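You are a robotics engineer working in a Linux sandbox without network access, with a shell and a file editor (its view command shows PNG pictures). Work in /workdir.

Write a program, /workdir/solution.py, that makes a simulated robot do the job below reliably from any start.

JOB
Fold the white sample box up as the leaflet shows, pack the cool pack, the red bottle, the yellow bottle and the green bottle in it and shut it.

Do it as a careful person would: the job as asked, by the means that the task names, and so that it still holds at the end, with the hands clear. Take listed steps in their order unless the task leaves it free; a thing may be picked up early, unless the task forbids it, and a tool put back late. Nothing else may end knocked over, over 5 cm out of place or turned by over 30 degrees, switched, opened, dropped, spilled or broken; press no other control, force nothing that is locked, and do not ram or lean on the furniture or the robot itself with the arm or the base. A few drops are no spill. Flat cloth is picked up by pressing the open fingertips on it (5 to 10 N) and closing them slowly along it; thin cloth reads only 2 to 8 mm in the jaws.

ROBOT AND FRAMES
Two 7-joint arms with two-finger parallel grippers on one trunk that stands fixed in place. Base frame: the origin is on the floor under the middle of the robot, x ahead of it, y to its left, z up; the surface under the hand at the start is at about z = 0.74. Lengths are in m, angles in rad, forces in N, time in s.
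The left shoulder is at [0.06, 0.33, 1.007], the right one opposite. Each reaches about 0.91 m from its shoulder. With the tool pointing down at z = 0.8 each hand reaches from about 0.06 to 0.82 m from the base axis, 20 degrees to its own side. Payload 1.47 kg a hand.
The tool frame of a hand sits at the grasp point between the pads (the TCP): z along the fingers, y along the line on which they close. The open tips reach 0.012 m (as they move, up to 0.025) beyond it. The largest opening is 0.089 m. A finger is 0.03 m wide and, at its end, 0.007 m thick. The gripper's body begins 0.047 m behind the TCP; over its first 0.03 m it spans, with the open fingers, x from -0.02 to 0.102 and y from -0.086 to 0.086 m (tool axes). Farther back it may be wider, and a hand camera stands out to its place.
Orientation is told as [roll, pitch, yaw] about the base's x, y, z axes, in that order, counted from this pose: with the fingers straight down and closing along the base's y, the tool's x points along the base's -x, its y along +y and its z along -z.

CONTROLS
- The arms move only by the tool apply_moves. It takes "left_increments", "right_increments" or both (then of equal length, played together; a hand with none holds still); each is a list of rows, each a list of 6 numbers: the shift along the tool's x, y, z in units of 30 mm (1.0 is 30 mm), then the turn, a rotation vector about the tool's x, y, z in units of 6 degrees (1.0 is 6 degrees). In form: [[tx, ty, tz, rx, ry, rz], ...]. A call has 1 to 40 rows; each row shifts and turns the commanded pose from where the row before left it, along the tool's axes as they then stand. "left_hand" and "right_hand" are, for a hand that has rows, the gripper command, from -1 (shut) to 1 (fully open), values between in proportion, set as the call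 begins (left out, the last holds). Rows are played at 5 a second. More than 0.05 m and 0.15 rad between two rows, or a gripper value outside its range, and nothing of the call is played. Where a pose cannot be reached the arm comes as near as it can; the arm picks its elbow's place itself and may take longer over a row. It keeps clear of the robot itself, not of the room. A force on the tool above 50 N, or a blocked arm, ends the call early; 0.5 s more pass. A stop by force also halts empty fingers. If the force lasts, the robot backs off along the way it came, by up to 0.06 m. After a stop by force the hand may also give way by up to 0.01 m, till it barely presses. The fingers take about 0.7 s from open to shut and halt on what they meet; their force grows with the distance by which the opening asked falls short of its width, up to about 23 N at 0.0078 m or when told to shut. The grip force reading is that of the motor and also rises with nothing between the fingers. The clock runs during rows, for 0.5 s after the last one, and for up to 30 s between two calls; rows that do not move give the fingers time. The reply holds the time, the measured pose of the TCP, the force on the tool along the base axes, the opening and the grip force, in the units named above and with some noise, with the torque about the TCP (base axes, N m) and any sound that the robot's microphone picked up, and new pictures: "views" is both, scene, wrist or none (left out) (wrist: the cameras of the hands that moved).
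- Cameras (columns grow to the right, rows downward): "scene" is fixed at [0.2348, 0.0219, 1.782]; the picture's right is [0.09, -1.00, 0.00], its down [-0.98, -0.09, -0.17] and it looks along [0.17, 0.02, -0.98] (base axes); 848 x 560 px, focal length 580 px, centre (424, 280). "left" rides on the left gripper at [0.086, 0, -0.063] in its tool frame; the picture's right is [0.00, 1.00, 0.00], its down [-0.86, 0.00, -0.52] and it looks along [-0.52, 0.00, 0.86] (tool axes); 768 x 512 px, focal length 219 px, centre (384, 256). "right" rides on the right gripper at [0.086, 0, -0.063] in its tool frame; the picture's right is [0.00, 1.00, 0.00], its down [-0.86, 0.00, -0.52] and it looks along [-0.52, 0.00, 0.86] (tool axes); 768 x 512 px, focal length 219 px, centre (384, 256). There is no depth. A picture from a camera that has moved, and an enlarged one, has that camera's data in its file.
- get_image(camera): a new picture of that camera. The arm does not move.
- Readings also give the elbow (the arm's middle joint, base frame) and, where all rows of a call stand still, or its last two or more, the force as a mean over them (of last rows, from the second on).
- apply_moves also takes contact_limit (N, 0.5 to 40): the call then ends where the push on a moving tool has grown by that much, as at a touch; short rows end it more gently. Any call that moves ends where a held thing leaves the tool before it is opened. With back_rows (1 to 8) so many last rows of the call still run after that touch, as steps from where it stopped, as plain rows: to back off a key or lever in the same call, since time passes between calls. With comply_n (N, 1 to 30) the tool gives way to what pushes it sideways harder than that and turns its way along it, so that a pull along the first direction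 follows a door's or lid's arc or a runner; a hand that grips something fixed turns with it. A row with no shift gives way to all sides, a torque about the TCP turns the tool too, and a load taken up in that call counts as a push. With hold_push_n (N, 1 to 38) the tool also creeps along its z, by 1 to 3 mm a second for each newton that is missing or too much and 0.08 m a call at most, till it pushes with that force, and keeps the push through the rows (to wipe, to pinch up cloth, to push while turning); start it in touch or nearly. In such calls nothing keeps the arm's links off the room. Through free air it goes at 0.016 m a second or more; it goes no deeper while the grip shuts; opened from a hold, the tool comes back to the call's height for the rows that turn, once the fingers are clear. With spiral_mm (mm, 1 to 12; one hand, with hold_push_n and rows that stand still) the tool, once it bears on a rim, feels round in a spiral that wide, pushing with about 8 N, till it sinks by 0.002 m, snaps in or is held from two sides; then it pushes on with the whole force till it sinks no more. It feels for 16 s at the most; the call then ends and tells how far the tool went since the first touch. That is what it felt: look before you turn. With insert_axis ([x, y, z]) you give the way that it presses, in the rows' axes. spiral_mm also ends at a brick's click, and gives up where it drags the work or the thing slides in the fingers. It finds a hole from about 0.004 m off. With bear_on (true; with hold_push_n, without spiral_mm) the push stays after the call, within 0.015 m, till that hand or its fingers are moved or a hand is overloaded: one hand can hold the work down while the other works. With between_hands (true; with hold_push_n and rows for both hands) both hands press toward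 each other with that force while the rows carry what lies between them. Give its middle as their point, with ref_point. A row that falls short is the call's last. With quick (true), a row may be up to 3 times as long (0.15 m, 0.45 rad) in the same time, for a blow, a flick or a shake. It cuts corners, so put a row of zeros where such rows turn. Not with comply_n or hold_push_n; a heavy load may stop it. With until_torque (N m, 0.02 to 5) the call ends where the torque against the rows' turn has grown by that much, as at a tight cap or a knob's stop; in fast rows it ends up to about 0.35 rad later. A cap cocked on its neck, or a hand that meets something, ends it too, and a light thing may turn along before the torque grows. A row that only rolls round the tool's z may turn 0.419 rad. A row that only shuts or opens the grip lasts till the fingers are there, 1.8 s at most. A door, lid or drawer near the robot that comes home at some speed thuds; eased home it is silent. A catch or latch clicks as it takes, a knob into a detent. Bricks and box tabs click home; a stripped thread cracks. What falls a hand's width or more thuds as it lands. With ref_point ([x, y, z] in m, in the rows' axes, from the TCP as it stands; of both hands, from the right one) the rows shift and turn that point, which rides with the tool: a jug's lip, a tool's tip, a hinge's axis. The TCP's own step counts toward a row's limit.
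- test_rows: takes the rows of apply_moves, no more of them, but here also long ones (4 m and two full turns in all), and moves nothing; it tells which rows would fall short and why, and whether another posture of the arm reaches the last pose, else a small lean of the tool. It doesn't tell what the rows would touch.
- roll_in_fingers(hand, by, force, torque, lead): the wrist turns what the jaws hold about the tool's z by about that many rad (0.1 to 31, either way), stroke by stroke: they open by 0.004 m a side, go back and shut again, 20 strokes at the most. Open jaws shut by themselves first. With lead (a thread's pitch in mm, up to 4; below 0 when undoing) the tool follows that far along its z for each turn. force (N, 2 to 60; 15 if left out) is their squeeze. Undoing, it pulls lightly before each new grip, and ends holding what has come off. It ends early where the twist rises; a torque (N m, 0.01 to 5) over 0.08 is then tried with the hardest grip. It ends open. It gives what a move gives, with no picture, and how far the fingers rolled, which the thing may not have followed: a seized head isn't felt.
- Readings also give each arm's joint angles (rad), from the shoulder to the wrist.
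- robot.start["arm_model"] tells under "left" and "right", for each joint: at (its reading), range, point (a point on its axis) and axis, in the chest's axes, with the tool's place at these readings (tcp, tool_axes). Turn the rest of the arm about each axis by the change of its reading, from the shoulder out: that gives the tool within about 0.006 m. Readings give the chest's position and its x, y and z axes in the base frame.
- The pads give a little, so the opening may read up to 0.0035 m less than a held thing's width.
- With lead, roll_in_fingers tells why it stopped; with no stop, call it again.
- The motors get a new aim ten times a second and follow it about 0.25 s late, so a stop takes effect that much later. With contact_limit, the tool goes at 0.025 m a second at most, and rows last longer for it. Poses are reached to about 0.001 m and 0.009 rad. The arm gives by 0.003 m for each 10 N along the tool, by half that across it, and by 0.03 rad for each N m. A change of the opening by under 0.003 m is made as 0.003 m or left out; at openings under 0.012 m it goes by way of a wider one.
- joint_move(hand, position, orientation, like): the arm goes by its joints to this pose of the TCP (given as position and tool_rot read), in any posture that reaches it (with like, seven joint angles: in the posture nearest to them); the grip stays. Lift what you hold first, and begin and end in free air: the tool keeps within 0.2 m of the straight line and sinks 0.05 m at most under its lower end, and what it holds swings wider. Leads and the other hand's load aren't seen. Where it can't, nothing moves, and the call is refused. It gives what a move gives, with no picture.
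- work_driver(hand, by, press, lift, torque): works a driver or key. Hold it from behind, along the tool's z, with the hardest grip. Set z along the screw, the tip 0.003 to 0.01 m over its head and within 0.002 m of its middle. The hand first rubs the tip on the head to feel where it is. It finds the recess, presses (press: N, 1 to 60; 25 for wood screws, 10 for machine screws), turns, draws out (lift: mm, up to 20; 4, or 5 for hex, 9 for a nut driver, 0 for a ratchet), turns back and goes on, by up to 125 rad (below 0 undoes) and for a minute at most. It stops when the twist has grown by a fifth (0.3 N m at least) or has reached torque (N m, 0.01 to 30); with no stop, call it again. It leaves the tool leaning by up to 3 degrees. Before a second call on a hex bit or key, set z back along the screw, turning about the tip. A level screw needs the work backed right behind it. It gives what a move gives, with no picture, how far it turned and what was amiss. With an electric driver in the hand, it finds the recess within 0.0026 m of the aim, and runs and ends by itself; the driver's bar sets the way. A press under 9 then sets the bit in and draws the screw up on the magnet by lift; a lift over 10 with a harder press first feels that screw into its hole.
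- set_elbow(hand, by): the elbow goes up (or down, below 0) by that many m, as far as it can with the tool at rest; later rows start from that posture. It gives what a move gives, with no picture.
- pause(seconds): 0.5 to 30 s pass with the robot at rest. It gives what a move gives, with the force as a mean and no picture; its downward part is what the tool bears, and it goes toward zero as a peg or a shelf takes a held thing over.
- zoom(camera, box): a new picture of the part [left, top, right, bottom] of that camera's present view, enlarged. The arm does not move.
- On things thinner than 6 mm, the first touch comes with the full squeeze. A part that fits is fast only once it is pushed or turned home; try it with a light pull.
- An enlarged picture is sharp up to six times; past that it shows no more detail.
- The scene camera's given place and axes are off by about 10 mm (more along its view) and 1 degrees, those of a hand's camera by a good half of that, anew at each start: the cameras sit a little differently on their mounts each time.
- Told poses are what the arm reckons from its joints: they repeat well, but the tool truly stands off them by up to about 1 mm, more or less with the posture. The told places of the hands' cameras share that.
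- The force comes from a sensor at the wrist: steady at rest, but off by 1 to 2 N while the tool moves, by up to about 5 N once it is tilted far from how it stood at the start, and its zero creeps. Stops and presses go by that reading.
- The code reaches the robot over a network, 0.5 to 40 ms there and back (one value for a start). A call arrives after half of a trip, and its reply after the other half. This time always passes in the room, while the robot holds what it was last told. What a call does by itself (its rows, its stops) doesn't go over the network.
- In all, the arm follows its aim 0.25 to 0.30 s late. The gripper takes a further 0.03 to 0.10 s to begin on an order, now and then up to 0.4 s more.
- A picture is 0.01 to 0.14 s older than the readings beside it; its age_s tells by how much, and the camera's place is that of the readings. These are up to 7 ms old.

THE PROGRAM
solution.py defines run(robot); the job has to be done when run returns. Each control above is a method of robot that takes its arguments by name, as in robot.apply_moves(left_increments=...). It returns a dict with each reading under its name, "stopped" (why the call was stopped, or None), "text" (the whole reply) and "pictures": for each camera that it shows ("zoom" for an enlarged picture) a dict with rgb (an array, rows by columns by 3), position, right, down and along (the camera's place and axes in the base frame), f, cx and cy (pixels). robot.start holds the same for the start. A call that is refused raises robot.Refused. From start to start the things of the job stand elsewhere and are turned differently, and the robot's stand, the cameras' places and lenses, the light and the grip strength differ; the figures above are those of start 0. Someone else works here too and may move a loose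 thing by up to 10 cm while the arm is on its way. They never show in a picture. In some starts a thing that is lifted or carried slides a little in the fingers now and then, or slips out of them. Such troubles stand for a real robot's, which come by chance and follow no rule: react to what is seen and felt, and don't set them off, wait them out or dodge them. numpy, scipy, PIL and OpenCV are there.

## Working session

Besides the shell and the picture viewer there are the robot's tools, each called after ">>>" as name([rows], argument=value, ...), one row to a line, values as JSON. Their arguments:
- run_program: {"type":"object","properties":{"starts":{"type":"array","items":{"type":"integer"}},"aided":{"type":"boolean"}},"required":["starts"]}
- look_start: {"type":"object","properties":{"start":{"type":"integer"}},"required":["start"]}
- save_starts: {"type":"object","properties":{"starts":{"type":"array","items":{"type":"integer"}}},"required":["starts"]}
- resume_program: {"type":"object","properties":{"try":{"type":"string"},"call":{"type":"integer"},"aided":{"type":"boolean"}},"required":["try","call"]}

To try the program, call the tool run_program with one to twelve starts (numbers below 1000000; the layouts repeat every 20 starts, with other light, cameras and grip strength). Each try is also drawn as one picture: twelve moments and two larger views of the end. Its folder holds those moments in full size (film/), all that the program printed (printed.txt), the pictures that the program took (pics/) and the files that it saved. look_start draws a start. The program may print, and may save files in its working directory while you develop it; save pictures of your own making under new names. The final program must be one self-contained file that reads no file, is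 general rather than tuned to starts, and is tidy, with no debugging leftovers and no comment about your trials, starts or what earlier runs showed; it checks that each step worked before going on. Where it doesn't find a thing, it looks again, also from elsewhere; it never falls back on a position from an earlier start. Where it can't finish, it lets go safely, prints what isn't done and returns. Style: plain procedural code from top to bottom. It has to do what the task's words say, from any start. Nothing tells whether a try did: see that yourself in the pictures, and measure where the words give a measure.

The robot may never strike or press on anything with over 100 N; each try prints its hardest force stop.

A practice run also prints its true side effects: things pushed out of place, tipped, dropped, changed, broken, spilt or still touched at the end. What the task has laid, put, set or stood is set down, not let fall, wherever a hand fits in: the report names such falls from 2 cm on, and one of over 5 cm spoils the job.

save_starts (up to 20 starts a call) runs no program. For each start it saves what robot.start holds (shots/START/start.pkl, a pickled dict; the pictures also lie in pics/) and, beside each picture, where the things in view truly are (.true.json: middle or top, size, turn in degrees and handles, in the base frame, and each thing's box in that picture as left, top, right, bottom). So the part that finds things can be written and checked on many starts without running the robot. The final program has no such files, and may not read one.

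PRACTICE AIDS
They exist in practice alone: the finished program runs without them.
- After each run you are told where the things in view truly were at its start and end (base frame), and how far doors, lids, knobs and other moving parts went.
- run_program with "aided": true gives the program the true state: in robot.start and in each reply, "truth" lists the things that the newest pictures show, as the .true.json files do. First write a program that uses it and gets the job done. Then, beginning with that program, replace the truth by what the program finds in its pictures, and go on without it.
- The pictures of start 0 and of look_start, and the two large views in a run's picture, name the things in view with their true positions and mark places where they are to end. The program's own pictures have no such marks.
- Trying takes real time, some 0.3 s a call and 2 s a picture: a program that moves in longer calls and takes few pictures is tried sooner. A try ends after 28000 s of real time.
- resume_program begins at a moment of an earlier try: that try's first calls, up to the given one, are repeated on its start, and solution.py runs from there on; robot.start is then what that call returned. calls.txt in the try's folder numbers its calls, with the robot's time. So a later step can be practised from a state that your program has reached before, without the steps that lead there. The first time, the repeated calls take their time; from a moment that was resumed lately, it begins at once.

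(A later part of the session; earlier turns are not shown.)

```bash
cd /workdir; cat src/a_head.py src/b_model.py src/c_vision.py
```

```text
"""Fold the sample box, pack the cool pack and the three bottles in it and shut it.

Lengths are in mm and angles in degrees, except where the robot is spoken to. Heights count from
the table. The box frame sits under the middle of the box's base: x across, y toward the lid.
"""
import re
from types import SimpleNamespace

import cv2
import numpy as np
from scipy import ndimage, sparse
from scipy.optimize import least_squares
from scipy.sparse.csgraph import dijkstra
from scipy.spatial.transform import Rotation

HANDS = ('left', 'right')
EX, EY, UP = np.eye(3)
TOOL_DOWN = np.diag([-1.0, 1.0, -1.0])
CAMERA = np.array([86.0, 0.0, -63.0])
TABLE = 740.0
OPEN = 88.8
CARD = 3.0

S = SimpleNamespace()


class Trouble(Exception):
    """A step could not be done."""


# ---------------------------------------------------------------- geometry

def vec(*values):
    return np.array(values, float)


def unit(v):
    return np.asarray(v, float) / np.linalg.norm(v, axis=-1, keepdims=True)


def cos(degrees):
    return np.cos(np.radians(degrees))


def sin(degrees):
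    return np.sin(np.radians(degrees))


def wrap(degrees):
    return (degrees + 180) % 360 - 180


def turn(axis, degrees):
    x, y, z = axis
    k = np.array([[0, -z, y], [z, 0, -x], [-y, x, 0]])
    return np.eye(3) + sin(degrees) * k + (1 - cos(degrees)) * k @ k


def axes(fingers, camera):
    """Tool axes from the way that the fingers point and the side that the camera is on."""
    z = unit(fingers)
    x = unit(camera - z * (z @ camera))
    return np.stack([x, np.cross(z, x), z], 1)


def tip_reach(gap):
    """How far the fingertips stand out beyond the TCP at this opening."""
    return np.sqrt(55 ** 2 - (gap / 2 - 9) ** 2) - 30.04


# ---------------------------------------------------------------- the box as hinged panels

def make_panels():
    """For each panel: its parent, a point of its crease, the way out from the crease, its outline
    on the flat blank and which sides of that outline are cut edges."""
    def across(*half):
        return [(-x, y) for x, y in reversed(half)] + list(half)

    panels = {
        'base': (None, (0, 0), (0, 1), across((96.5, -69), (96.5, 69)), ()),
        'front': ('base', (0, -69), (0, -1), across((97, -69), (97, -112.2)), ()),
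        'top': ('front', (0, -112.2), (0, -1), across((93.5, -112.2), (93.5, -119)), ()),
        'inner': ('top', (0, -119), (0, -1), across(
            (93.5, -119), (91, -159.3), (70.5, -159.31), (36, -159.32)), (2, 4, 7)),
        'back': ('base', (0, 69), (0, 1), across((96.5, 69), (96.5, 112)), (0, 2)),
        'lid': ('back', (0, 112), (0, 1), across((92, 112), (92, 240.3)), ()),
        'flap': ('lid', (0, 240.3), (0, 1), across((87.3, 240.3), (75.5, 274.5)), (0, 2, 3)),
    }
    for side, s in (('left', -1), ('right', 1)):
        def mirrored(*points):
            return [(s * x, y) for x, y in points]

        panels[side + ' side'] = ('base', (s * 96.5, 0), (s, 0), mirrored(
            (96.5, -65.8), (139.5, -65.8), (139.5, 65.8), (96.5, 65.8)), (1,))
        panels[side + ' front ear'] = (side + ' side', (0, -65.8), (0, -1), mirrored(
            (99.3, -65.8), (137.6, -65.8), (137.6, -101), (127.6, -121.1), (99.3, -121.1)), (1, 2, 3))
        panels[side + ' back ear'] = (side + ' side', (0, 65.8), (0, 1), mirrored(
            (99.3, 65.8), (137.6, 65.8), (137.6, 96), (127.6, 116.4), (99.3, 116.4)), (1, 2, 3))
        panels[side + ' wing'] = ('lid', (s * 92, 0), (s, 0), mirrored(
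            (92, 118.3), (98.8, 119.8), (106.4, 124.3), (113, 132), (120.8, 143.8), (127, 156.5), (127, 220),
            (92, 233.3)), (2, 3, 4, 5, 6))
    return panels


def make_rims():
    """Points along both rims of every cut edge, and along the outer edges of the front wall's top and
    of the lid: panel, place, direction, way out and face."""
    top, lid = (list(PANELS).index(name) for name in ('top', 'lid'))
    rims = [(panel, vec(x, y, 0.6), EX, np.zeros(3), -UP) for x in range(-84, 85, 4)
            for panel, y in ((top, -111.2), (top, -120), (lid, 111), (lid, 241.3))]
    rims += [(lid, vec(x, y, 0.6), EY, np.zeros(3), -UP) for x in (-93, 93) for y in range(122, 232, 4)]
    for index, (_, _, _, outline, cuts) in enumerate(PANELS.values()):
        corners = np.array([(x, y, CARD / 2) for x, y in outline])
        for side in cuts:
            a, b = corners[side], corners[(side + 1) % len(corners)]
            along = unit(b - a)
            out = np.cross(along, UP)
            out *= np.sign(out @ (a - corners.mean(0)))
            count = int(np.linalg.norm(b - a) / 4)
            for share in (np.arange(count) + 1) / (count + 1):
                for face in (UP, -UP):
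                    rims.append((index, a + share * (b - a) + face * CARD / 2, along, out, face))
    return [np.array(column) for column in zip(*rims)]


PANELS = make_panels()
RIM_PANEL, *RIMS = make_rims()


def panel_frames(box):
    """Rotation and offset that take each panel from the flat blank to where it is on the table."""
    frames = {}
    for name, (parent, crease, out, _, _) in PANELS.items():
        if parent is None:
            frames[name] = turn(UP, box['yaw']), vec(box['x'], box['y'], 0)
            continue
        rot, offset = frames[parent]
        fold = turn((out[1], -out[0], 0), box.get(name, 0))
        pivot = vec(*crease, CARD / 2)
        frames[name] = rot @ fold, rot @ (pivot - fold @ pivot) + offset
    return frames


def placed_rims(box):
    rots, offsets = (np.array(part)[RIM_PANEL] for part in zip(*panel_frames(box).values()))
    point, along, out, face = (np.einsum('nij,nj->ni', rots, v) for v in RIMS)
    return point + offsets, along, out, face


def hidden_by_card(box, points, eye):
    hidden = np.zeros(len(points), bool)
    for index, (name, (rot, offset)) in enumerate(panel_frames(box).items()):
        local = (points - offset) @ rot
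        ray = unit((eye - points) @ rot)
        distance = (CARD / 2 - local[:, 2]) / (ray[:, 2] + 1e-9)
        hit = local[:, :2] + distance[:, None] * ray[:, :2]
        corners = np.array(PANELS[name][3], float)
        sides = np.roll(corners, -1, 0) - corners
        way = hit[:, None] - corners
        cross = sides[:, 0] * way[..., 1] - sides[:, 1] * way[..., 0]
        hidden |= (distance > 2) & (RIM_PANEL != index) & ((cross > 0).all(1) | (cross < 0).all(1))
    return hidden


# ---------------------------------------------------------------- pictures

def camera(view, mounts=None):
    """Place and axes of a view's camera, corrected for how it truly sits on its mount."""
    error = [(mounts or S.mounts)[view.hand, k] for k in range(6)]
    return (view.position + view.axes @ error[:3],
            view.axes @ Rotation.from_rotvec(np.radians(error[3:])).as_matrix())


def project(view, points, mounts=None):
    eye, rot = camera(view, mounts)
    local = (points - eye) @ rot
    return view.centre + view.f * local[..., :2] / np.maximum(local[..., 2:], 1)


def on_plane(view, pixels, height):
    eye, rot = camera(view)
    rays = np.concatenate([(pixels - view.centre) / view.f, np.ones_like(pixels[..., :1])], -1) @ rot.T
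    return eye + rays * (height - eye[2]) / np.minimum(rays[..., 2:], -1e-3)


def sample(image, pixels):
    """The image at these pixels, 0 outside it."""
    pixels = np.asarray(pixels, np.float32) - 0.5
    grid = pixels.reshape(len(pixels), -1, 2)
    return cv2.remap(image, grid, None, cv2.INTER_LINEAR).reshape(pixels.shape[:-1] + image.shape[2:])


def hand_balls(reply, hand):
    """Balls (middle, radius) that together cover a hand and its wrist."""
    gap = 1000 * reply[hand + '_finger_gap']
    tip = tip_reach(gap)
    balls = [((x, s * (gap / 2 + 5), tip - back), 10)
             for s in (-1, 1) for x in (-11, 0, 11) for back in range(4, 50, 9)]
    balls += [((0, s * (gap / 2 + 10 + share * (36 - gap / 2)), tip - 48 - 20 * share), 19)
              for s in (-1, 1) for share in (0, 0.5, 1)]
    balls += [((0, y, -70), 30) for y in (-40, -20, 0, 20, 40)]
    balls += [((x, 0, z), 50) for x, z in ((0, -100), (55, -100), (0, -150), (0, -200), (0, -250))]
    position, rot = read_pose(reply, hand)
    return [(position + rot @ middle, radius) for middle, radius in balls]


def make_view(reply, hand, key=None):
    """A hand camera's picture, with a mask of the part that the hands leave clear."""
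    picture = reply['pictures'][key or hand]
    rgb = np.asarray(picture['rgb'])
    position, rot = read_pose(reply, hand)
    view = SimpleNamespace(
        hand=hand, rgb=rgb, f=picture['f'], centre=vec(picture['cx'], picture['cy']),
        position=position + rot @ CAMERA,
        axes=np.stack([picture['right'], picture['down'], picture['along']], 1),
        light=np.log(cv2.GaussianBlur(rgb.astype(np.float32), (0, 0), 0.6) + 25))
    eye, rot = camera(view)
    rows, columns = np.mgrid[2:rgb.shape[0]:4, 2:rgb.shape[1]:4]
    rays = unit(np.dstack([columns - view.centre[0], rows - view.centre[1], np.full(rows.shape, view.f)]))
    clear = rays[..., 1] < 0.78 * rays[..., 2]
    for owner in HANDS:
        for middle, radius in hand_balls(reply, owner)[:-5 if owner == hand else None]:
            way = (middle - eye) @ rot
            clear &= rays @ way < np.sqrt(max(way @ way - (radius + S.mount_doubt) ** 2, 0))
    clear[[0, -1]] = clear[:, [0, -1]] = False
    view.clear = cv2.resize(clear.astype(np.float32), rgb.shape[1::-1])
    return view


# ---------------------------------------------------------------- finding the box

def rims_in_view(view, box, mounts=None):
    """The rim points that a view shows, and for each the way in the picture across its edge and
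    whether the dark cut face shows on that side."""
    point, along, out, face = placed_rims(box)
    eye, _ = camera(view, mounts)
    sight = unit(eye - point)
    pixel = project(view, point, mounts)
    across = unit(project(view, point + along, mounts) - pixel + 1e-9)[:, ::-1] * (1, -1)
    width = ((project(view, point - face * CARD, mounts) - pixel) * across).sum(1)
    across *= np.where(width < 0, -1, 1)[:, None]
    dark = ((sight * out).sum(1) > 0) & (abs(width) > 0.7)
    shown = dark | ((sight * face).sum(1) > 0)
    shown &= (abs((sight * along).sum(1)) < 0.93) & ~hidden_by_card(box, point, eye)
    return shown, pixel, across, dark


def edge_maps(view, slack):
    """For eight directions, how clearly an edge of that direction lies within slack pixels."""
    gx, gy = (cv2.Sobel(view.light, -1, *order) / 8 for order in ((1, 0), (0, 1)))
    xx, yy, xy = (cv2.GaussianBlur((a * b).mean(2), (0, 0), 1.0) for a, b in ((gx, gx), (gy, gy), (gx, gy)))
    energy = np.hypot(xx - yy, 2 * xy)
    strength = np.clip((np.sqrt(energy) - 0.012) / 0.03, 0, 1) * view.clear
    direction = np.arctan2(2 * xy, xx - yy)
    disc = cv2.getStructuringElement(cv2.MORPH_ELLIPSE, (2 * slack + 1, 2 * slack + 1))
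    maps = np.array([cv2.GaussianBlur(cv2.dilate(
        strength * np.maximum(np.cos(direction - np.float32(k * np.pi / 4)), 0) ** 2, disc), (0, 0), slack / 2)
        for k in range(8)])
    return maps - 0.8 * maps.mean(0)


def edge_score(view, maps, points, along):
    """The summed edge evidence for each set of points, which run in these directions."""
    pixel = project(view, points)
    way = project(view, points + along) - pixel
    kind = np.round(np.arctan2(way[..., 0], -way[..., 1]) * 8 / np.pi).astype(int) % 8
    column, row = np.clip(pixel, 0, np.array(maps.shape[:0:-1]) - 1).astype(int).T
    return maps[kind, row.T, column.T].sum(-1)


def search_box(views, box, spread, turning, step):
    """The likeliest places of a box of this shape, up to spread and turning away from its own."""
    maps = [edge_maps(view, max(2, round(0.7 * step * view.f / camera(view)[0][2]))) for view in views]
    shown = np.any([rims_in_view(view, box)[0] for view in views], 0)
    keep = np.flatnonzero(shown & (RIMS[3][:, 2] > 0) | shown & ~np.roll(shown, 1))[::3]
    points, along = (part[keep] for part in placed_rims(box)[:2])
    pivot = points.mean(0) * (1, 1, 0)
    shifts = np.arange(-spread, spread + 1, step)
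    shifts = np.stack(np.meshgrid(shifts, shifts, [0], indexing='ij'), -1).reshape(-1, 1, 3)
    turns = np.arange(-turning, turning + 0.1, step / 2.5)
    scores = np.array([sum(edge_score(view, m, (points - pivot) @ turn(UP, t).T + pivot + shifts,
                                      along @ turn(UP, t).T) for view, m in zip(views, maps)) for t in turns])
    cube = scores.reshape(len(turns), *[round(len(shifts) ** 0.5)] * 2)
    peaks = np.flatnonzero(cube == ndimage.maximum_filter(cube, 5))
    for peak in peaks[np.argsort(-scores.flat[peaks])][:4]:
        t, shift = turns[peak // len(shifts)], shifts[peak % len(shifts), 0]
        x, y, _ = turn(UP, t) @ (vec(box['x'], box['y'], 0) - pivot) + pivot + shift
        yield dict(box, x=x, y=y, yaw=wrap(box['yaw'] + t))


def match_edges(view, box, mounts, reach):
    """For each rim point in view, the likeliest edge within reach steps across it. A step is a pixel,
    or a millimetre where that is more."""
    shown, pixel, across, dark = rims_in_view(view, box, mounts)
    index = np.flatnonzero(shown & (sample(view.clear, pixel) > 0.99))
    if not len(index):
        return index, pixel[index], across[index], np.zeros(0)
    eye, rot = camera(view, mounts)
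    size = np.maximum(1, view.f / ((placed_rims(box)[0][index] - eye) @ rot[:, 2:]))
    pixel, across, dark = pixel[index], across[index] * size, dark[index]
    steps = np.arange(-reach - 1, reach + 1.1, 0.5)
    strip = pixel[:, None, None] + steps[:, None, None] * across[:, None, None]
    strip = strip + np.arange(-2, 3)[:, None] * (across[:, ::-1] * (1, -1))[:, None, None]
    profile = sample(view.light, strip).mean(2)
    slope, steps = profile[:, 2:] - profile[:, :-2], steps[1:-1]
    strength = np.where(dark[:, None], -slope.mean(2), np.sqrt((slope ** 2).mean(2)))
    strength[sample(view.clear, strip[:, 1:-1, 2]) < 0.99] = 0
    left, middle, right = strength[:, :-2], strength[:, 1:-1], strength[:, 2:]
    merit = (middle >= left) * (middle > right) * np.sqrt(np.maximum(middle - 0.012, 0))
    merit *= np.exp(-(steps[1:-1] / reach) ** 2)
    best = np.arange(len(index)), merit.argmax(1)
    fine = 0.25 * (left - right)[best] / np.minimum((left - 2 * middle + right)[best], -1e-6)
    found = pixel + across * (steps[1:-1][best[1]] + np.clip(fine, -0.5, 0.5))[:, None]
    return index, found, across / size ** 2, (merit[best] > 0) * np.clip((middle[best] - 0.012) / 0.03, 0, 1)


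def fit_box(views, box, doubt, reaches=(8, 6, 4, 3, 2, 2)):
    """Move the box's place, its folds or the cameras' mounts, each as far as its doubt suggests,
    till the rims lie on the pictures' edges. 'seen' tells which share of them then do, 'merit' how
    many more than by chance."""
    prior = {**S.mounts, **box}
    keys, spread = list(doubt), np.array(list(doubt.values()), float)

    def varied(change):
        return {**prior, **{k: prior.get(k, 0) + c for k, c in zip(keys, change * spread)}}

    def misses(change):
        state = varied(change)
        points = placed_rims(state)[0]
        return np.concatenate([((project(view, points[index], state) - found) * across).sum(1)
                               for view, (index, found, across, _) in zip(views, matches)])

    change = np.zeros(len(keys))
    for reach in reaches:
        matches = [match_edges(view, varied(change), varied(change), reach) for view in views]
        strength = np.concatenate([match[3] for match in matches])
        miss = misses(change)
        slopes = np.zeros((len(miss), len(keys)))
        for k, nudge in enumerate(np.eye(len(keys)) / 1000):
            slopes[:, k] = 1000 * (misses(change + nudge) - miss)
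        step = np.zeros(len(keys))
        for _ in range(8):
            weight = 0.5 * strength / (1 + ((miss + slopes @ step) / (0.35 * reach)) ** 2) ** 2
            step = -np.linalg.solve(slopes.T * weight @ slopes + np.eye(len(keys)),
                                    slopes.T * weight @ miss + change)
        change = change + step
    state = varied(change)
    good = strength * (abs(misses(change)) < 1)
    return {**state, 'seen': good.sum() / max(len(good), 1), 'merit': (good - 0.3).sum()}


def merit_of(views, box):
    return fit_box(views, box, {}, (2,))['merit']
```

```bash
cd /workdir; cat src/d_motion.py src/e_survey.py
```

```text
# ---------------------------------------------------------------- the arms

JOINT_GIVE = vec(0.9, 0.78, 1.05, 1.25, 0.8, 1.2, 1.0) * 1e-6


def read_pose(reply, hand):
    rot = Rotation.from_euler('xyz', reply[hand + '_tool_rot']).as_matrix() @ TOOL_DOWN
    return 1000 * np.array(reply[hand + '_position']) - UP * TABLE, rot


def read_arm(start, hand):
    model, chest = start['arm_model'][hand], np.array(start['chest axes'])
    origin = 1000 * np.array(start['chest position']) - UP * TABLE
    return SimpleNamespace(
        at=np.array(model['at']), limits=np.array(model['range']).T,
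        points=origin + 1000 * np.array(model['point']) @ chest, axes=unit(np.array(model['axis']) @ chest),
        tcp=origin + 1000 * np.array(model['tcp']) @ chest,
        rot=Rotation.from_matrix((np.array(model['tool_axes']) @ chest).T).as_matrix())


def arm_at(hand, joints):
    """The tool's pose at these joint angles, and the place and direction of each joint's axis."""
    arm, rot, offset = S.arms[hand], np.eye(3), np.zeros(3)
    points, directions = np.zeros((2, 7, 3))
    for k in range(7):
        points[k], directions[k] = rot @ arm.points[k] + offset, rot @ arm.axes[k]
        rot = rot @ turn(arm.axes[k], np.degrees(joints[k] - arm.at[k]))
        offset = points[k] - rot @ arm.points[k]
    return rot @ arm.tcp + offset, rot @ arm.rot, points, directions


def posture_for(hand, pose):
    """Joint angles with the elbow up that reach the pose, or None."""
    arm = S.arms[hand]
    way = pose[0] - arm.points[0]
    easy = vec(np.arctan2(way[1], way[0]) * arm.axes[0][2], 0, 0, 1.8, 0, 1.3, 0)
    for roll in (0, -2, 2):
        joints = easy + roll * np.eye(7)[6]
        for count in range(50):
            position, rot, points, directions = arm_at(hand, joints)
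            miss = np.r_[(pose[0] - position) / 1000, 0.2 * Rotation.from_matrix(pose[1] @ rot.T).as_rotvec()]
            slopes = np.vstack([np.cross(directions, position - points).T / 1000, 0.2 * directions.T])
            inverse = slopes.T @ np.linalg.inv(slopes @ slopes.T + 1e-4 * np.eye(6))
            step = inverse @ miss * min(1, 0.1 / np.linalg.norm(miss))
            if count < 35:
                step += (np.eye(7) - inverse @ slopes) @ ((easy - joints) * (0, 0.05, 0.3, 0, 0.1, 0.05, 0.02))
            joints = np.clip(joints + step * 0.4 / max(0.4, abs(step).max()),
                             arm.limits[0] + 0.15, arm.limits[1] - 0.15)
        if np.linalg.norm(miss) < 1e-3 and joints[3] > 0.55:
            return joints
    return None


def give(hand, wrist=1.0):
    """How far the fingertips yield for each newton, in the box's axes. The wrist's share ends at 25 N."""
    position, rot, points, directions = arm_at(hand, S.last[hand + '_joint angles'])
    levers = np.cross(directions, position + 24 * rot[:, 2] - points).T
    world = levers * JOINT_GIVE @ levers.T + wrist * (0.19 * np.eye(3) + 0.08 * np.outer(rot[:, 2], rot[:, 2]))
    return box_axes().T @ world @ box_axes()


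def box_axes():
    return turn(UP, S.box['yaw'])


def on_box(tip, rot, gap=0.0, point=(0, 0), box=None):
    """The pose that puts a point at the level of the fingertips at tip; all in the box's frame."""
    box = box or S.box
    frame = turn(UP, box['yaw'])
    return vec(box['x'], box['y'], 0) + frame @ (tip - rot @ vec(*point, tip_reach(gap))), frame @ rot


def shifted(hand, by):
    position, rot = S.aim[hand]
    return position + box_axes() @ by, rot


def opening(hand):
    return 1000 * S.last[hand + '_finger_gap']


def fingertips(hand):
    position, rot = read_pose(S.last, hand)
    return (position + rot[:, 2] * tip_reach(opening(hand)) - (S.box['x'], S.box['y'], 0)) @ box_axes()


def aimed_tips(hand):
    position, rot = S.aim[hand]
    return (position + rot[:, 2] * tip_reach(0) - (S.box['x'], S.box['y'], 0)) @ box_axes()


def force(hand):
    return np.array(S.last.get(hand + '_mean force', S.last[hand + '_force'])) @ box_axes()


def other(hand):
    return HANDS[hand == 'left']


def take_reply(reply):
    S.last = reply
    S.clicks += str(reply.get('heard', '')).count('click')
    return reply


def between(a, b, share):
    swing = Rotation.from_matrix(a[1].T @ b[1]).as_rotvec()
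    return a[0] + share * (b[0] - a[0]), a[1] @ Rotation.from_rotvec(share * swing).as_matrix()


def increment(a, b):
    swing = Rotation.from_matrix(a[1].T @ b[1]).as_rotvec(degrees=True)
    return np.r_[(b[0] - a[0]) @ a[1] / 30, swing / 6]


def move(paths, grips=None, step=30, swing=7, settle=0, touch=None, carrying=False):
    """Take the hands through their poses together, by at most step and swing a row, and set the
    openings in grips. True if the end was reached, False if a touch or a lost load came first."""
    grips = grips or {}
    paths = {hand: [path] if isinstance(path, tuple) else list(path) for hand, path in paths.items()}
    paths.update({hand: [S.aim[hand]] for hand in grips if hand not in paths})
    rows = [dict(S.aim)]
    for k in range(max(map(len, paths.values()))):
        last, goal = rows[-1], {hand: path[min(k, len(path) - 1)] for hand, path in paths.items()}
        parts = np.array([increment(last[hand], goal[hand]).reshape(2, 3) for hand in goal])
        count = max(1, int(np.ceil((np.linalg.norm(parts, axis=2) * (30 / step, 6 / swing)).max() - 1e-6)))
        rows += [{**last, **{hand: between(last[hand], goal[hand], (n + 1) / count) for hand in goal}}
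                 for n in range(count)]
    rows = rows[1:] + rows[-1:] * settle
    moving = list(paths)
    for _ in range(len(rows) + 3):
        part = [S.aim] + rows[:40]
        order = {hand + '_increments': [increment(a[hand], b[hand]).tolist() for a, b in zip(part, part[1:])]
                 for hand in moving}
        order.update({hand + '_hand': float(np.clip(2 * gap / OPEN - 1, -1, 1)) for hand, gap in grips.items()})
        if touch:
            order['contact_limit'] = touch
        stopped = take_reply(S.robot.apply_moves(**order))['stopped']
        if not stopped:
            S.aim, rows = dict(part[-1]), rows[40:]
            if not rows:
                return True
            continue
        S.aim = {hand: read_pose(S.last, hand) for hand in HANDS}
        let_go = 'left the tool' in stopped
        if not let_go and not touch:
            raise Trouble('an arm was stopped: ' + stopped)
        if carrying or not let_go:
            return False
        row = re.search(r'row (\d+)', stopped)
        rows, moving = rows[min(int(row[1]) if row else 40, len(rows)) - 1:], HANDS
        rows.insert(0, {hand: between(S.aim[hand], rows[0][hand], 0.5) for hand in HANDS})
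    raise Trouble('an arm keeps being stopped')


def go(hand, path, gap=None, **how):
    return move({hand: path}, None if gap is None else {hand: gap}, **how)


def grip(hand, gap, settle=3):
    move({}, {hand: gap}, settle=settle)


def lower(hand, pose):
    """Go down gently to a pose in free air."""
    if not go(hand, pose, step=20, settle=2, touch=6):
        go(hand, shifted(hand, UP * 25))
        raise Trouble(f'the {hand} hand met something on its way down')


def swing_to(hand, pose):
    """Go by the joints to a pose high above the table, with the elbow up."""
    joints = posture_for(hand, pose)
    if joints is None:
        raise Trouble(f'the {hand} arm cannot reach that far')
    reply = take_reply(S.robot.joint_move(
        hand=hand, position=((pose[0] + UP * TABLE) / 1000).tolist(), like=joints.tolist(),
        orientation=Rotation.from_matrix(pose[1] @ TOOL_DOWN).as_euler('xyz').tolist()))
    S.aim[hand] = pose
    if reply['stopped']:
        S.aim = {hand: read_pose(reply, hand) for hand in HANDS}
        raise Trouble('an arm was stopped: ' + reply['stopped'])


def heading(v):
    return np.degrees(np.arctan2(v[1], v[0]))


def toward(degrees):
    return vec(cos(degrees), sin(degrees), 0)


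def roll_of(hand, pose):
    """How far the camera's side is turned from pointing away from the shoulder."""
    side = pose[1][:, 0] - pose[1][2, 0] * (pose[1][:, 2] - UP) / (pose[1][2, 2] - 1)
    return wrap(heading(side) - heading(pose[0] - S.arms[hand].points[0]))


def way_to(hand, pose, clear):
    """Poses that take a hand up to where its fingertips are clear, across and down to pose, without
    turning its wrist through the limit."""
    start, end = ((position + UP * max(0, clear + 24 - position[2]), rot) for position, rot in (S.aim[hand], pose))
    middle = between(start, end, 0.5)
    if abs(roll_of(hand, end) - roll_of(hand, start)) > 150:
        roll = (roll_of(hand, end) + roll_of(hand, start)) / 2
        middle = middle[0], axes(-UP, toward(heading(middle[0] - S.arms[hand].points[0]) + roll))
    return [start, middle, end, pose]


def travel(poses, clear, grips=None):
    move({hand: way_to(hand, pose, clear) for hand, pose in poses.items()}, grips, step=35, swing=8, settle=1)
    for hand, pose in poses.items():
        if np.linalg.norm(increment(read_pose(S.last, hand), pose)) > 0.3:
            raise Trouble(f'the {hand} arm fell short of where it had to be')


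def fly(hand, pose, gap):
    """Go high over everything to a pose, and set the elbow up before coming down."""
    path = way_to(hand, pose, 170)
    go(hand, path[:-1], gap, step=35, swing=8)
    swing_to(hand, path[-2])
    go(hand, pose, settle=1)
# ---------------------------------------------------------------- keeping track of the box

MIDDLE = vec(0, 57, 0)
PLACE = dict(x=15, y=15, yaw=8)


def snap(hand):
    return make_view({**S.last, 'pictures': S.robot.get_image(camera=hand)['pictures']}, hand)


def lookout(hand, spot, height, roll=0, tilt=16):
    """A pose with the camera over a spot, or as near to it as the arm reaches with ease."""
    away = heading(spot[:2] - S.arms[hand].points[0, :2])
    side = toward(away + roll)
    rot = axes(side * sin(tilt) - UP * cos(tilt), side)
    for short in sorted(range(-150, 400, 30), key=abs):
        pose = vec(*spot[:2], height) - toward(away) * short - rot @ CAMERA, rot
        if pose[0][0] < 600 and posture_for(hand, pose) is not None:
            return pose
    raise Trouble(f'the {hand} arm cannot look there')


def parked(hand):
    return lookout(hand, vec(440, 540 if hand == 'left' else -220), 300)


def box_point(point, box=None):
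    box = box or S.box
    return vec(box['x'], box['y'], 0) + point @ turn(UP, box['yaw']).T


def mount_doubt(*hands):
    return {(hand, k): doubt for hand in hands for k, doubt in enumerate((5, 5, 10, 0.6, 0.6, 0.6))}


def without_mounts(state):
    return {key: value for key, value in state.items() if key not in S.mounts}


def apart(a, b):
    """How far the box's corners lie apart between two places."""
    corners = vec(96, 69, 0) * [(1, 1, 0), (1, -1, 0), (-1, 1, 0), (-1, -1, 0)]
    return np.linalg.norm(box_point(corners, a) - box_point(corners, b), axis=1).max()


def spot_blank(view):
    """The flat blank, wherever a view shows it, or None."""
    nadir = camera(view)[0]
    fits = [fit_box([view], box, {**PLACE, **mount_doubt(view.hand)})
            for box in search_box([view], dict(x=nadir[0] + 40, y=nadir[1], yaw=0), 276, 180, 12)]
    best = max(fits, key=lambda fit: fit['merit'])
    return without_mounts(best) if best['seen'] > 0.7 and best['merit'] > 80 else None


def find_blank(spot):
    """Look for the flat blank from above a spot, then from elsewhere; give the view that found it."""
    for spot in (spot, vec(480, 250), vec(420, 430), vec(600, 250), vec(440, 80)):
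        travel({'left': lookout('left', spot, 320)}, 150, {'left': 0})
        view = snap('left')
        S.box = spot_blank(view)
        if S.box:
            return view
    raise Trouble('the blank is not to be seen')


def watching(hand, height=170):
    """A pose from which this hand's camera sees the whole box while the other's does so too."""
    return on_box(vec(115 if hand == 'right' else -115, 30, height), axes(vec(0, 0.2, -1), EY))


def calibrate():
    """Look at the flat blank from several sides and work out how the cameras sit on the hands."""
    for _ in range(3):
        views = []
        for hand in HANDS:
            middle = box_point(MIDDLE)
            aside = 110 * toward(heading(middle - S.arms[hand].points[0]) + 90)
            for way in (1, -1):
                travel({other(hand): parked(other(hand)),
                        hand: lookout(hand, middle + way * aside, 280, way * 80)}, 150)
                views.append(snap(hand))
            views.append(snap(other(hand)))
        travel({hand: watching(hand) for hand in HANDS}, 150)
        views += [snap(hand) for hand in HANDS]
        S.box = spot_blank(views[-2]) or S.box
        fit = fit_box(views, S.box, {**PLACE, **mount_doubt(*HANDS)}, (14, 12, 10, 8, 6, 4, 3, 2, 2))
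        S.box = without_mounts(fit)
        alone = [fit_box([views[k]], fit, PLACE) for k in (0, 1, 3, 4, 6, 7)]
        if all(one['seen'] > 0.55 and apart(one, fit) < 3 for one in alone):
            S.mounts, S.mount_doubt = {key: fit[key] for key in S.mounts}, 2
            return
    raise Trouble('the cameras give no steady view of the blank')


def fit_folds(views, box, folds):
    """Fit the box's place and the folds, after trying each of these through its range of angles."""
    box = fit_box(views, box, dict(x=4, y=4, yaw=2))
    for name, (low, high) in folds.items():
        tried = [{**box, name: angle} for angle in np.arange(low, high + 1, 2.5)]
        box = max(tried, key=lambda state: merit_of(views, state))
    bent = {name: 3 for name in PANELS if name in folds or name in box and name not in S.locked}
    return fit_box(views, box, dict(bent, x=3, y=3, yaw=1.5), (4, 3, 2, 2))


def trusted(fit):
    return fit['seen'] > 0.55 and fit['merit'] > 25


def track(hands, folds=None):
    """Update the box from these hands' cameras where they stand. False if it is not made out."""
    views, folds = [snap(hand) for hand in hands], folds or {}
    fit = fit_folds(views, S.box, folds)
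    if not trusted(fit) or fit['seen'] < 0.75:
        fits = [fit_folds(views, fit_box(views, box, PLACE), folds)
                for box in search_box(views, S.box, 136, 45, 8)]
        fit = max([fit] + fits, key=lambda one: one['merit'])
    if trusted(fit):
        S.box = without_mounts(fit)
    return trusted(fit)


def overview(folds=None, hands=HANDS):
    """Look at the box from above, and from higher up if that is not enough."""
    for height in (170, 230, 280):
        travel({hand: watching(hand, height) for hand in hands}, 90)
        if track(hands, folds):
            return
    raise Trouble('the box is not to be seen')


def stayed(hands):
    """Whether the box still is where it was last seen."""
    before = S.box
    return track(hands) and apart(before, S.box) < 4
```

```bash
cd /workdir; cat src/f_plan.py src/g_tray.py
```

```text
# ---------------------------------------------------------------- making room to work

CELL = 5
MAP_X, MAP_Y = np.arange(100, 1000, CELL), np.arange(-450, 750, CELL)
OUTLINE = RIMS[0][::8] * (1, 1, 0)


def map_table(views):
    """Find the table's near edge, and for each cell of the table how far it is from other things."""
    cells = np.stack(np.meshgrid(MAP_X, MAP_Y, 4.0, indexing='ij'), -1)[:, :, 0]
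    votes, sights = np.zeros((2,) + cells.shape[:2])
    for view in views:
        light = cv2.GaussianBlur(view.light, (0, 0), 0.9)
        slope = np.sqrt(sum(cv2.Sobel(light, -1, *order) ** 2 for order in ((1, 0), (0, 1))).mean(2)) / 8
        sharp = slope - cv2.blur(np.minimum(slope, 0.03), (15, 15)) > max(0.009, 2.5 * np.percentile(slope, 25))
        pixels = project(view, cells)
        edge = sample(cv2.dilate(sharp.astype(np.float32), np.ones((3, 3))), pixels) > 0.3
        weight = (sample(view.clear, pixels) > 0.99) * unit(camera(view)[0] - cells)[..., 2] ** 3
        votes += weight * ndimage.binary_dilation(edge)
        sights += weight
    blank = np.zeros(sights.shape, np.uint8)
    for panel in PANELS.values():
        corners = box_point(np.c_[panel[3], np.zeros(len(panel[3]))])[:, :2] - (MAP_X[0], MAP_Y[0])
        cv2.fillConvexPoly(blank, np.round(corners[:, ::-1] / CELL).astype(np.int32), 1)
    blank = ndimage.distance_transform_edt(1 - blank) < 4.5
    things = (votes > 0.45 * sights) & ~blank
    ahead = (MAP_Y > -250) & (MAP_Y < 550)
    lines = things[:, ahead].sum(1) > 0.7 * (~blank[:, ahead]).sum(1)
    S.edge = MAP_X[lines & (MAP_X < min(400, box_point(MIDDLE)[0] - 80))].max(initial=MAP_X[0]) - CELL
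    things[MAP_X < S.edge + 20] = False
    labels, _ = ndimage.label(things)
    things &= np.bincount(labels.ravel())[labels] > 150
    things = ndimage.binary_fill_holes(ndimage.binary_closing(things, np.ones((7, 7))))
    S.room = CELL * (ndimage.distance_transform_edt(~things) - ndimage.distance_transform_edt(things) + 1)


def placed(places, points):
    """Where points of the box lie for each of many places (x, y, yaw)."""
    x, y, yaw = np.moveaxis(np.asarray(places), -1, 0)[..., None]
    return (x + cos(yaw) * points[:, 0] - sin(yaw) * points[:, 1],
            y + sin(yaw) * points[:, 0] + cos(yaw) * points[:, 1])


def crowding(places, points):
    """How badly these points of the box come near other things or the robot."""
    x, y = placed(places, points)
    room = ndimage.map_coordinates(S.room, [(x - MAP_X[0]) / CELL, (y - MAP_Y[0]) / CELL], order=1, mode='nearest')
    return (np.maximum(0, 25 - np.minimum(room, x - 150).min(-1)) / 8) ** 2


def awkwardness(places, points, best):
    """How ill these places suit the work, given the place that suits the arms best."""
    x, y, yaw = np.moveaxis(places, -1, 0)
    stretch = np.hypot(x - S.arms['right'].points[0, 0], y - S.arms['right'].points[0, 1])
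    return (crowding(places, points) + ((x - best[0]) / 50) ** 2 + ((y - best[1]) / 50) ** 2
            + (wrap(yaw - best[2]) / 7) ** 2 + (np.maximum(0, stretch - 680) / 20) ** 2
            + (np.maximum(0, S.edge + 110 - x) / 8) ** 2)


def best_place(points, best):
    places = best + np.mgrid[-100:101:10, -80:161:10, -16:17:2].reshape(3, -1).T
    return places[np.argmin(awkwardness(places, points, best))]


def place_of(box):
    return vec(box['x'], box['y'], box['yaw'])


def box_at(place):
    return {**S.box, 'x': place[0], 'y': place[1], 'yaw': place[2]}


def plan_drag(goal):
    """Places that take the flat blank to the goal, clear of other things."""
    middles = np.moveaxis(np.mgrid[250:730:15, 40:520:15, -180:180:5], 0, -1).astype(float)
    places = np.stack([part[..., 0] for part in placed(middles, -MIDDLE[None])] + [middles[..., 2]], -1)
    overhang = np.maximum(0, S.edge + 170 - middles[..., 0]) / 20
    cost = (1 + 3 * crowding(places, OUTLINE) + overhang ** 2).ravel()
    nodes = np.arange(cost.size).reshape(places.shape[:3])
    links = []
    for step in np.mgrid[-1:2, -1:2, -1:2].reshape(3, -1).T[:13]:
        a, b = nodes[1:-1, 1:-1].ravel(), np.roll(nodes, step, (0, 1, 2))[1:-1, 1:-1].ravel()
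        links.append((np.linalg.norm(step) * (cost[a] + cost[b]), a, b))
    length, a, b = (np.concatenate(part) for part in zip(*links))
    places = places.reshape(-1, 3)
    first, last = (np.argmin(np.hypot(*(places - end)[:, :2].T) + 3 * abs(wrap(places[:, 2] - end[2])))
                   for end in (place_of(S.box), goal))
    before = dijkstra(sparse.csr_matrix((length, (a, b)), (cost.size,) * 2), False, last, True)[1]
    route = [first]
    while before[route[-1]] >= 0:
        route.append(before[route[-1]])
    path = np.vstack([place_of(S.box), places[route[1:-1]], goal])
    path[:, 2] = np.unwrap(path[:, 2], period=360)
    path[1:-1] = (path[:-2] + path[1:-1] + path[2:]) / 3
    return path


def drag(path):
    """Press the left hand's open fingers on a wing or a side and slide the blank along the path,
    as far as that hold allows."""
    def pressing(place, spot, by=np.zeros(3)):
        return on_box(spot + by, axes(-UP, -np.sign(spot[0]) * EX), OPEN, box=box_at(place))

    def lasts(spot):
        for count, place in enumerate(path):
            position, rot = pose = pressing(place, spot)
            if (not 250 < np.linalg.norm((position - S.arms['left'].points[0])[:2]) < 680
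                    or abs(roll_of('left', pose)) > 150 or position[0] - 50 * abs(rot[0, 1]) < S.edge + 15):
                return count
        return len(path)

    wings, sides = ([vec(s * x, y, CARD + 0.4) for s in (-1, 1)] for x, y in ((111, 178), (118, 0)))
    spot = max(wings, key=lasts)
    if lasts(spot) < min(4, len(path)):
        spot = max(wings + sides, key=lasts)
    path = path[:lasts(spot)]
    if len(path) < 2:
        raise Trouble('the blank is out of reach')
    travel({'left': pressing(path[0], spot, UP * 130)}, 150)
    seen = spot_blank(snap('left'))
    if seen and apart(seen, S.box) > 20:
        return
    go('left', pressing(path[0], spot, UP * 35), OPEN)
    lower('left', pressing(path[0], spot, UP * 6))
    rest = force('left')[2]
    go('left', pressing(path[0], spot, -give('left') @ UP * 18), step=3, settle=2)
    load = 18
    for k in range(1, len(path), 6):
        load += np.clip(0.6 * (18 - force('left')[2] + rest), -4, 4)
        by = -give('left') @ UP * load
        go('left', [pressing(place, spot, by) for place in path[k:k + 6]], step=14, swing=4.5, settle=2)
        S.box = box_at(path[k:k + 6][-1])
    go('left', shifted('left', UP * 60))


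FOLDING_ROOM = np.vstack([OUTLINE, [(165, -30, 0), (165, 30, 0), (150, -110, 0), (20, -200, 0)]])
FOLDING_PLACE = vec(450, 240, -62)


def lay_out():
    """Slide the blank to where both hands can work on it."""
    swing_to('right', parked('right'))
    swing_to('left', lookout('left', S.aim['left'][0], 320))
    grip('right', 0, 0)
    first = spot_blank(S.views[0])
    views = [find_blank(box_point(MIDDLE, first) if first else S.aim['left'][0]), snap('right')]
    for hand, spot in (('right', vec(560, -60)), ('right', None), ('left', vec(640, 330))):
        travel({hand: parked(hand) if spot is None else lookout(hand, spot, 340)}, 200)
        views += [] if spot is None else [snap(hand)]
    map_table(S.views + views)
    goal = best_place(FOLDING_ROOM, FOLDING_PLACE)
    least = awkwardness(goal[None], FOLDING_ROOM, FOLDING_PLACE)[0]
    for count in range(8):
        if awkwardness(place_of(S.box)[None], FOLDING_ROOM, FOLDING_PLACE)[0] < least + 0.8 + 0.5 * count:
            return
        drag(plan_drag(goal))
        find_blank(box_point(MIDDLE))
    raise Trouble('the blank could not be slid into place')


# ---------------------------------------------------------------- steps 2 to 5: the tray

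UPRIGHT = axes(-UP, EY)
HOLDING = {'left': axes(vec(0.12, 0, -1), EY), 'right': axes(vec(-0.22, 0.3, -1), EY)}
SIGN = {'left': -1, 'right': 1}


def stands_out(rot, way):
    """How far the shut fingers stand out from their middle in this direction."""
    return 15 * abs(way @ rot[:, 0]) + 7 * abs(way @ rot[:, 1])


def hover(poses, grips, clear=75):
    """Bring the hands to poses(), which follows the box, and make sure that the box is still there."""
    for _ in range(4):
        travel(poses(), clear, grips)
        if stayed(list(grips)):
            return
        overview(hands=list(grips))
    raise Trouble('the box does not stay in sight')


def hold_base(hand, spot, load, worker_tip):
    """Press the base down with one hand, the other waiting above worker_tip."""
    rot = HOLDING[hand]
    tip = vec(*spot, CARD + 0.4 + 0.9 * stands_out(rot, UP))
    for _ in range(3):
        hover(lambda: {hand: on_box(tip + UP * 60, rot), other(hand): on_box(worker_tip + UP * 65, UPRIGHT)},
              dict(left=0, right=0))
        lower(hand, on_box(tip + UP * 8, rot))
        rest = force(hand)
        go(hand, [on_box(tip, rot), on_box(tip - give(hand) @ UP * min(load, 25), rot)], step=4, settle=2)
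        for _ in range(4):
            miss = force(hand) - rest - UP * load
            if np.linalg.norm(miss) < 3.5:
                break
            go(hand, shifted(hand, give(hand, 0.4 if load > 25 else 1) @ miss), settle=2)
        S.eased = on_box(tip + UP, rot)
        if stayed(HANDS):
            return
        free_base(hand)
    raise Trouble('the box does not stay in place')


def free_base(hand):
    go(hand, S.eased, step=6)
    go(hand, shifted(hand, UP * 70))


def pry_side(hand):
    """Push a finger against the cut edge of a flat side and lift that edge by friction."""
    out, width, push = EX * SIGN[hand], 43, 12
    edge = out * (96.5 + width + 7) + UP * 0.4
    lower(hand, on_box(edge + out * 6 + UP * 5, UPRIGHT))
    rest, yields = force(hand), give(hand)
    go(hand, [on_box(edge + out * d - yields @ UP * 4, UPRIGHT) for d in (6, -3.5)], step=3, settle=2)
    for _ in range(6):
        miss = force(hand) - rest - out * push - UP * 2.5
        if fingertips(hand)[2] > 2:
            return
        if fingertips(hand)[2] < -0.4:
            miss[2] = max(miss[2], 0)
        if abs(miss @ out) < 1.8 and abs(miss[2]) < 2.5:
            break
        go(hand, shifted(hand, -out * 2.5 if miss @ out < 3 - push else yields @ miss), settle=2)
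    start = aimed_tips(hand) + yields @ (force(hand) - rest)
    for angles in (np.arange(2.5, 13, 2.5), np.arange(15, 46, 2.5)):
        path = []
        for angle in angles:
            radial, rising = out * cos(angle) + UP * sin(angle), UP * cos(angle) - out * sin(angle)
            lead = yields @ (rising * 4.5 * min(1, angle / 13) - radial * push)
            path.append(on_box(start + width * (radial - out) - 1.5 * (rising - UP) + lead, UPRIGHT))
        go(hand, path, step=10, settle=2)
        start = start + 0.7 * yields @ radial * np.clip((force(hand) - rest) @ radial - push, -4, 4)
    tips = fingertips(hand)
    go(hand, [on_box(tip, UPRIGHT) for tip in (tips + out * 8, edge + out * 5 + UP * tips[2])], step=10)


def fold_side(hand):
    """Fold a side up, and far enough over that it stays up."""
    name, out = hand + ' side', EX * SIGN[hand]
    crease = out * 96.5 + UP * 1.5

    def pushing(angle):
        if angle < 90:
            tip = out * (43 * cos(angle) + 1.5 * sin(angle)) + UP * min(36, 43 * sin(angle) - 9)
        else:
            tip = out * (36 * cos(angle) + 1.5 * sin(angle)) + UP * (36 * sin(angle) - 1.5 * cos(angle))
        return on_box(crease + tip + out * 7, UPRIGHT)

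    for _ in range(4):
        hold_base(other(hand), (-55 if hand == 'right' else 30, 15), 30, out * 153)
        if S.box.get(name, 0) < 12:
            pry_side(hand)
        lower(hand, on_box(out * 153 + UP * 3, UPRIGHT))
        go(hand, [pushing(a) for a in (*range(15, 91, 5), *np.linspace(100, 154, 8))], step=12, settle=2)
        go(hand, [pushing(a) for a in np.linspace(154, 90, 5)]
           + [on_box(crease + out * 36 + UP * z, UPRIGHT) for z in (39, 70)], step=15)
        free_base(other(hand))
        S.box[name] = 75
        overview({name: (0, 110), hand + ' front ear': (-20, 5), hand + ' back ear': (-20, 5)})
        if S.box[name] > 55:
            return
    raise Trouble(f'the {name} does not stay up')


def sweep_ear(hand, end, start):
    """With the box held, swing an ear in: end is -1 for the front, 1 for the back."""
    s = SIGN[hand]

    def pushing(angle, off=0):
        along, inward = cos(angle) * end * EY - sin(angle) * s * EX, -sin(angle) * end * EY - cos(angle) * s * EX
        tip = vec(96.5 * s, 65.8 * end, 7) + 34 * along - inward * (1.5 + off + stands_out(UPRIGHT, inward))
        return on_box(tip, UPRIGHT)

    position, rot = pushing(0, start)
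    go(hand, (position + UP * 60, rot), 0)
    lower(hand, (position, rot))
    go(hand, [pushing(a) for a in range(0, 171, 10)], step=12, settle=2)
    go(hand, [pushing(a) for a in range(150, 69, -20)] + [(pushing(70)[0] + UP * 70, rot)])


def fold_front_ear(hand):
    name = hand + ' front ear'
    for _ in range(3):
        hold_base(other(hand), (-45 if hand == 'right' else 25, 25), 20, vec(146 * SIGN[hand], -100, 7))
        sweep_ear(hand, -1, 33)
        free_base(other(hand))
        S.box[name] = 88
        overview({name: (0, 120), hand + ' side': (35, 100)})
        if S.box[name] > 70:
            return
    raise Trouble(f'the {name} does not stay in')


def side_pinch(pitch, z=7):
    """The left hand's hold on the left side, with the blank's front pitched up."""
    pivot, tilt = vec(0, 115, 0), turn(EX, -pitch)
    return on_box(pivot + tilt @ (vec(-96.5, 12, z) - pivot), tilt @ UPRIGHT, CARD)


def raise_front():
    """Tip the blank up by its left side, get a finger under the front wall and raise that."""
    def finger(y, z, lean):
        return on_box(vec(20, y, z), axes(vec(0, sin(lean), -cos(lean)), EX))

    def under(pitch, angle, lean, depth):
        pivot = vec(0, 115, 0)
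        _, y, z = pivot + turn(EX, -pitch) @ (vec(0, -69 - 90.3 * cos(angle), 90.3 * sin(angle)) - pivot)
        half = 13 + 0.3 * max(0, depth - 33)
        return finger(y - half * cos(lean) + depth * sin(lean), z - half * sin(lean) - depth * cos(lean), lean)

    hover(lambda: dict(left=side_pinch(0, 70), right=on_box(vec(135, -30, 70), UPRIGHT)), dict(left=50, right=0))
    lower('left', (side_pinch(0, 8)[0] - box_axes() @ EX * 3.5, side_pinch(0)[1]))
    go('left', side_pinch(0, 8), 0, step=1, settle=2)
    if not 0.5 < opening('left') < 6:
        raise Trouble('the left side is not in the fingers')
    lower('right', on_box(vec(135, -30, 32), UPRIGHT))
    go('right', on_box(vec(103, -30, 32), UPRIGHT), step=8, settle=2)
    go('right', [on_box(vec(115, -30, z), UPRIGHT) for z in (32, 80)] + [finger(-185, 70, 30)])
    lower('right', finger(-178, 8, 30))
    go('left', side_pinch(11), step=6, swing=3, settle=2)
    go('right', under(11, 0, 30, 43), step=8, settle=2)
    pitches = (9.5, 8, 6.5, 5, 3.5, 2, 0)
    move(dict(left=[side_pinch(p) for p in pitches],
              right=[under(p, 35 * (1 - p / 11), 30, 43) for p in pitches]), step=5, settle=2)
    go('left', shifted('left', -give('left') @ UP * 8), settle=2)
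    go('right', [under(0, *stage) for stage in ((42, 25, 40), (50, 18, 34), (58, 10, 28), (66, 0, 20),
                                                (74, 0, 18), (82, 0, 18))] + [finger(-77.5, 75, 0)],
       step=8, swing=4.5, settle=2)
    S.box.update({'front': 87, 'top': 6, 'inner': 5, 'left side': 90, 'right side': 75})
    track(HANDS)


def roll_front():
    """Roll the raised wall over the ears and down inside with one finger of the right hand. Its other
    finger keeps the right side upright, and in the end the two grip that side."""
    span = 80

    def finger(y, z, side=97, push=(0, 0)):
        tilt = np.degrees(np.arcsin(max(0, z - 30) / span))
        middle = vec(side - span / 2 * cos(tilt), y, z - span / 2 * sin(tilt)) + yields @ vec(0, *push)
        return on_box(middle, axes(vec(-sin(tilt), 0, -cos(tilt)), EY), span)

    def over(angle, radius, side):
        return finger(-84 + radius * sin(angle) - 1.5 * cos(angle), 44.7 + radius * cos(angle) + 1.5 * sin(angle),
                      side, (4 * cos(angle), -5 * sin(angle)))

    def inside(angle, radius, side, push):
        return finger(-48.5 + radius * cos(angle) + 1.5 * sin(angle), 46 - radius * sin(angle), side, push)

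    yields = give('right')
    go('right', [on_box(vec(20, y, z), axes(-UP, EX)) for y, z in ((-110, 66), (-160, 50))], step=15)
    go('right', finger(-172, 50, 113), span, settle=2)
    yields = give('right')
    go('right', [finger(-85.5 - 90.3 * cos(a), 90.3 * sin(a) - 17, 113) for a in range(40, 91, 10)],
       step=10, settle=2)
    go('right', [over(*stage, 113) for stage in ((10, 32), (20, 34), (30, 37), (40, 40))], step=8, settle=2)
    go('right', [over(*stage, 97) for stage in ((45, 41.5), (50, 43), (60, 46))] + [finger(-20, 63, 97, (1, -5))],
       step=8, settle=2)
    rest = force('right')
    for pose in [finger(y, z, 97, (-1, -4)) for y, z in ((-22, 55), (-25, 50), (-26, 46))] + [
            inside(15, 27, 98, (-2, -4)), inside(30, 30, 98, (-3, -5)),
            inside(42, 32, 136.5, (-4, -5)), inside(57, 35, 136.5, (-4, -4))]:
        go('right', pose, step=5, settle=2)
        if force('right')[2] - rest[2] > 14:
            raise Trouble('the front wall jams on its way over')
    go('right', on_box(vec(96.5, -26, 8), UPRIGHT, CARD), 0, step=2, settle=4)
    if not 0.5 < opening('right') < 8:
        raise Trouble('the right side is not in the fingers')
    grip('left', 30)
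    go('left', shifted('left', vec(-10, 0, 60)))
    S.box.update({'front': 88, 'top': 94, 'inner': 43, 'left side': 90, 'right side': 90,
                  'left front ear': 90, 'right front ear': 90})


def front_pinch(hand, z=9, pitch=0, box=None):
    """A hand's hold on the front wall, with the box's back pitched up."""
    pivot, tilt = vec(0, -70.5, 0), turn(EX, pitch)
    return on_box(pivot + tilt @ (vec(50 * SIGN[hand], -65.6, z) - pivot), tilt @ axes(-UP, EX * SIGN[hand]), 9, box=box)


def leave_front(hand):
    grip(hand, 30, 2)
    go(hand, shifted(hand, UP * 66))


def squeeze_front():
    """Pinch the inner wall flat against the ears with the left hand."""
    travel({'left': front_pinch('left', 80)}, 70, {'left': 80})
    track(HANDS, {'inner': (20, 100)})
    go('left', front_pinch('left', 80))
    lower('left', front_pinch('left'))
    grip('left', 0, 5)
    if not 6 < opening('left') < 13:
        raise Trouble('the front wall does not close up')
    leave_front('left')
    S.box.update(front=90, top=78, inner=101)


def seat_front(x):
    """Press the front wall's top, so that its tabs snap into their slots."""
    def pressing(z, load=0):
        return on_box(vec(x, -65.6, z) - give('right') @ UP * load, axes(-UP, EX))

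    hover(lambda: {'right': pressing(75)}, {'right': 0})
    go('right', pressing(75))
    lower('right', pressing(52))
    go('right', pressing(46.2, 22), step=3, settle=2)
    go('right', [pressing(48), pressing(60)], step=6)


def lock_front():
    S.clicks = 0
    roll_front()
    squeeze_front()
    go('left', shifted('left', vec(-60, 0, 50)))
    grip('right', 20)
    go('right', shifted('right', UP * 70))
    for x in (30, 0, 55):
        if S.clicks < 2:
            seat_front(x)
    if S.clicks < 2:
        raise Trouble('the tabs did not click home')
    S.locked = {'front': 89.5, 'top': 82, 'inner': 97, 'left side': 89, 'right side': 89,
                'left front ear': 90, 'right front ear': 90}
    S.box.update(S.locked)
```

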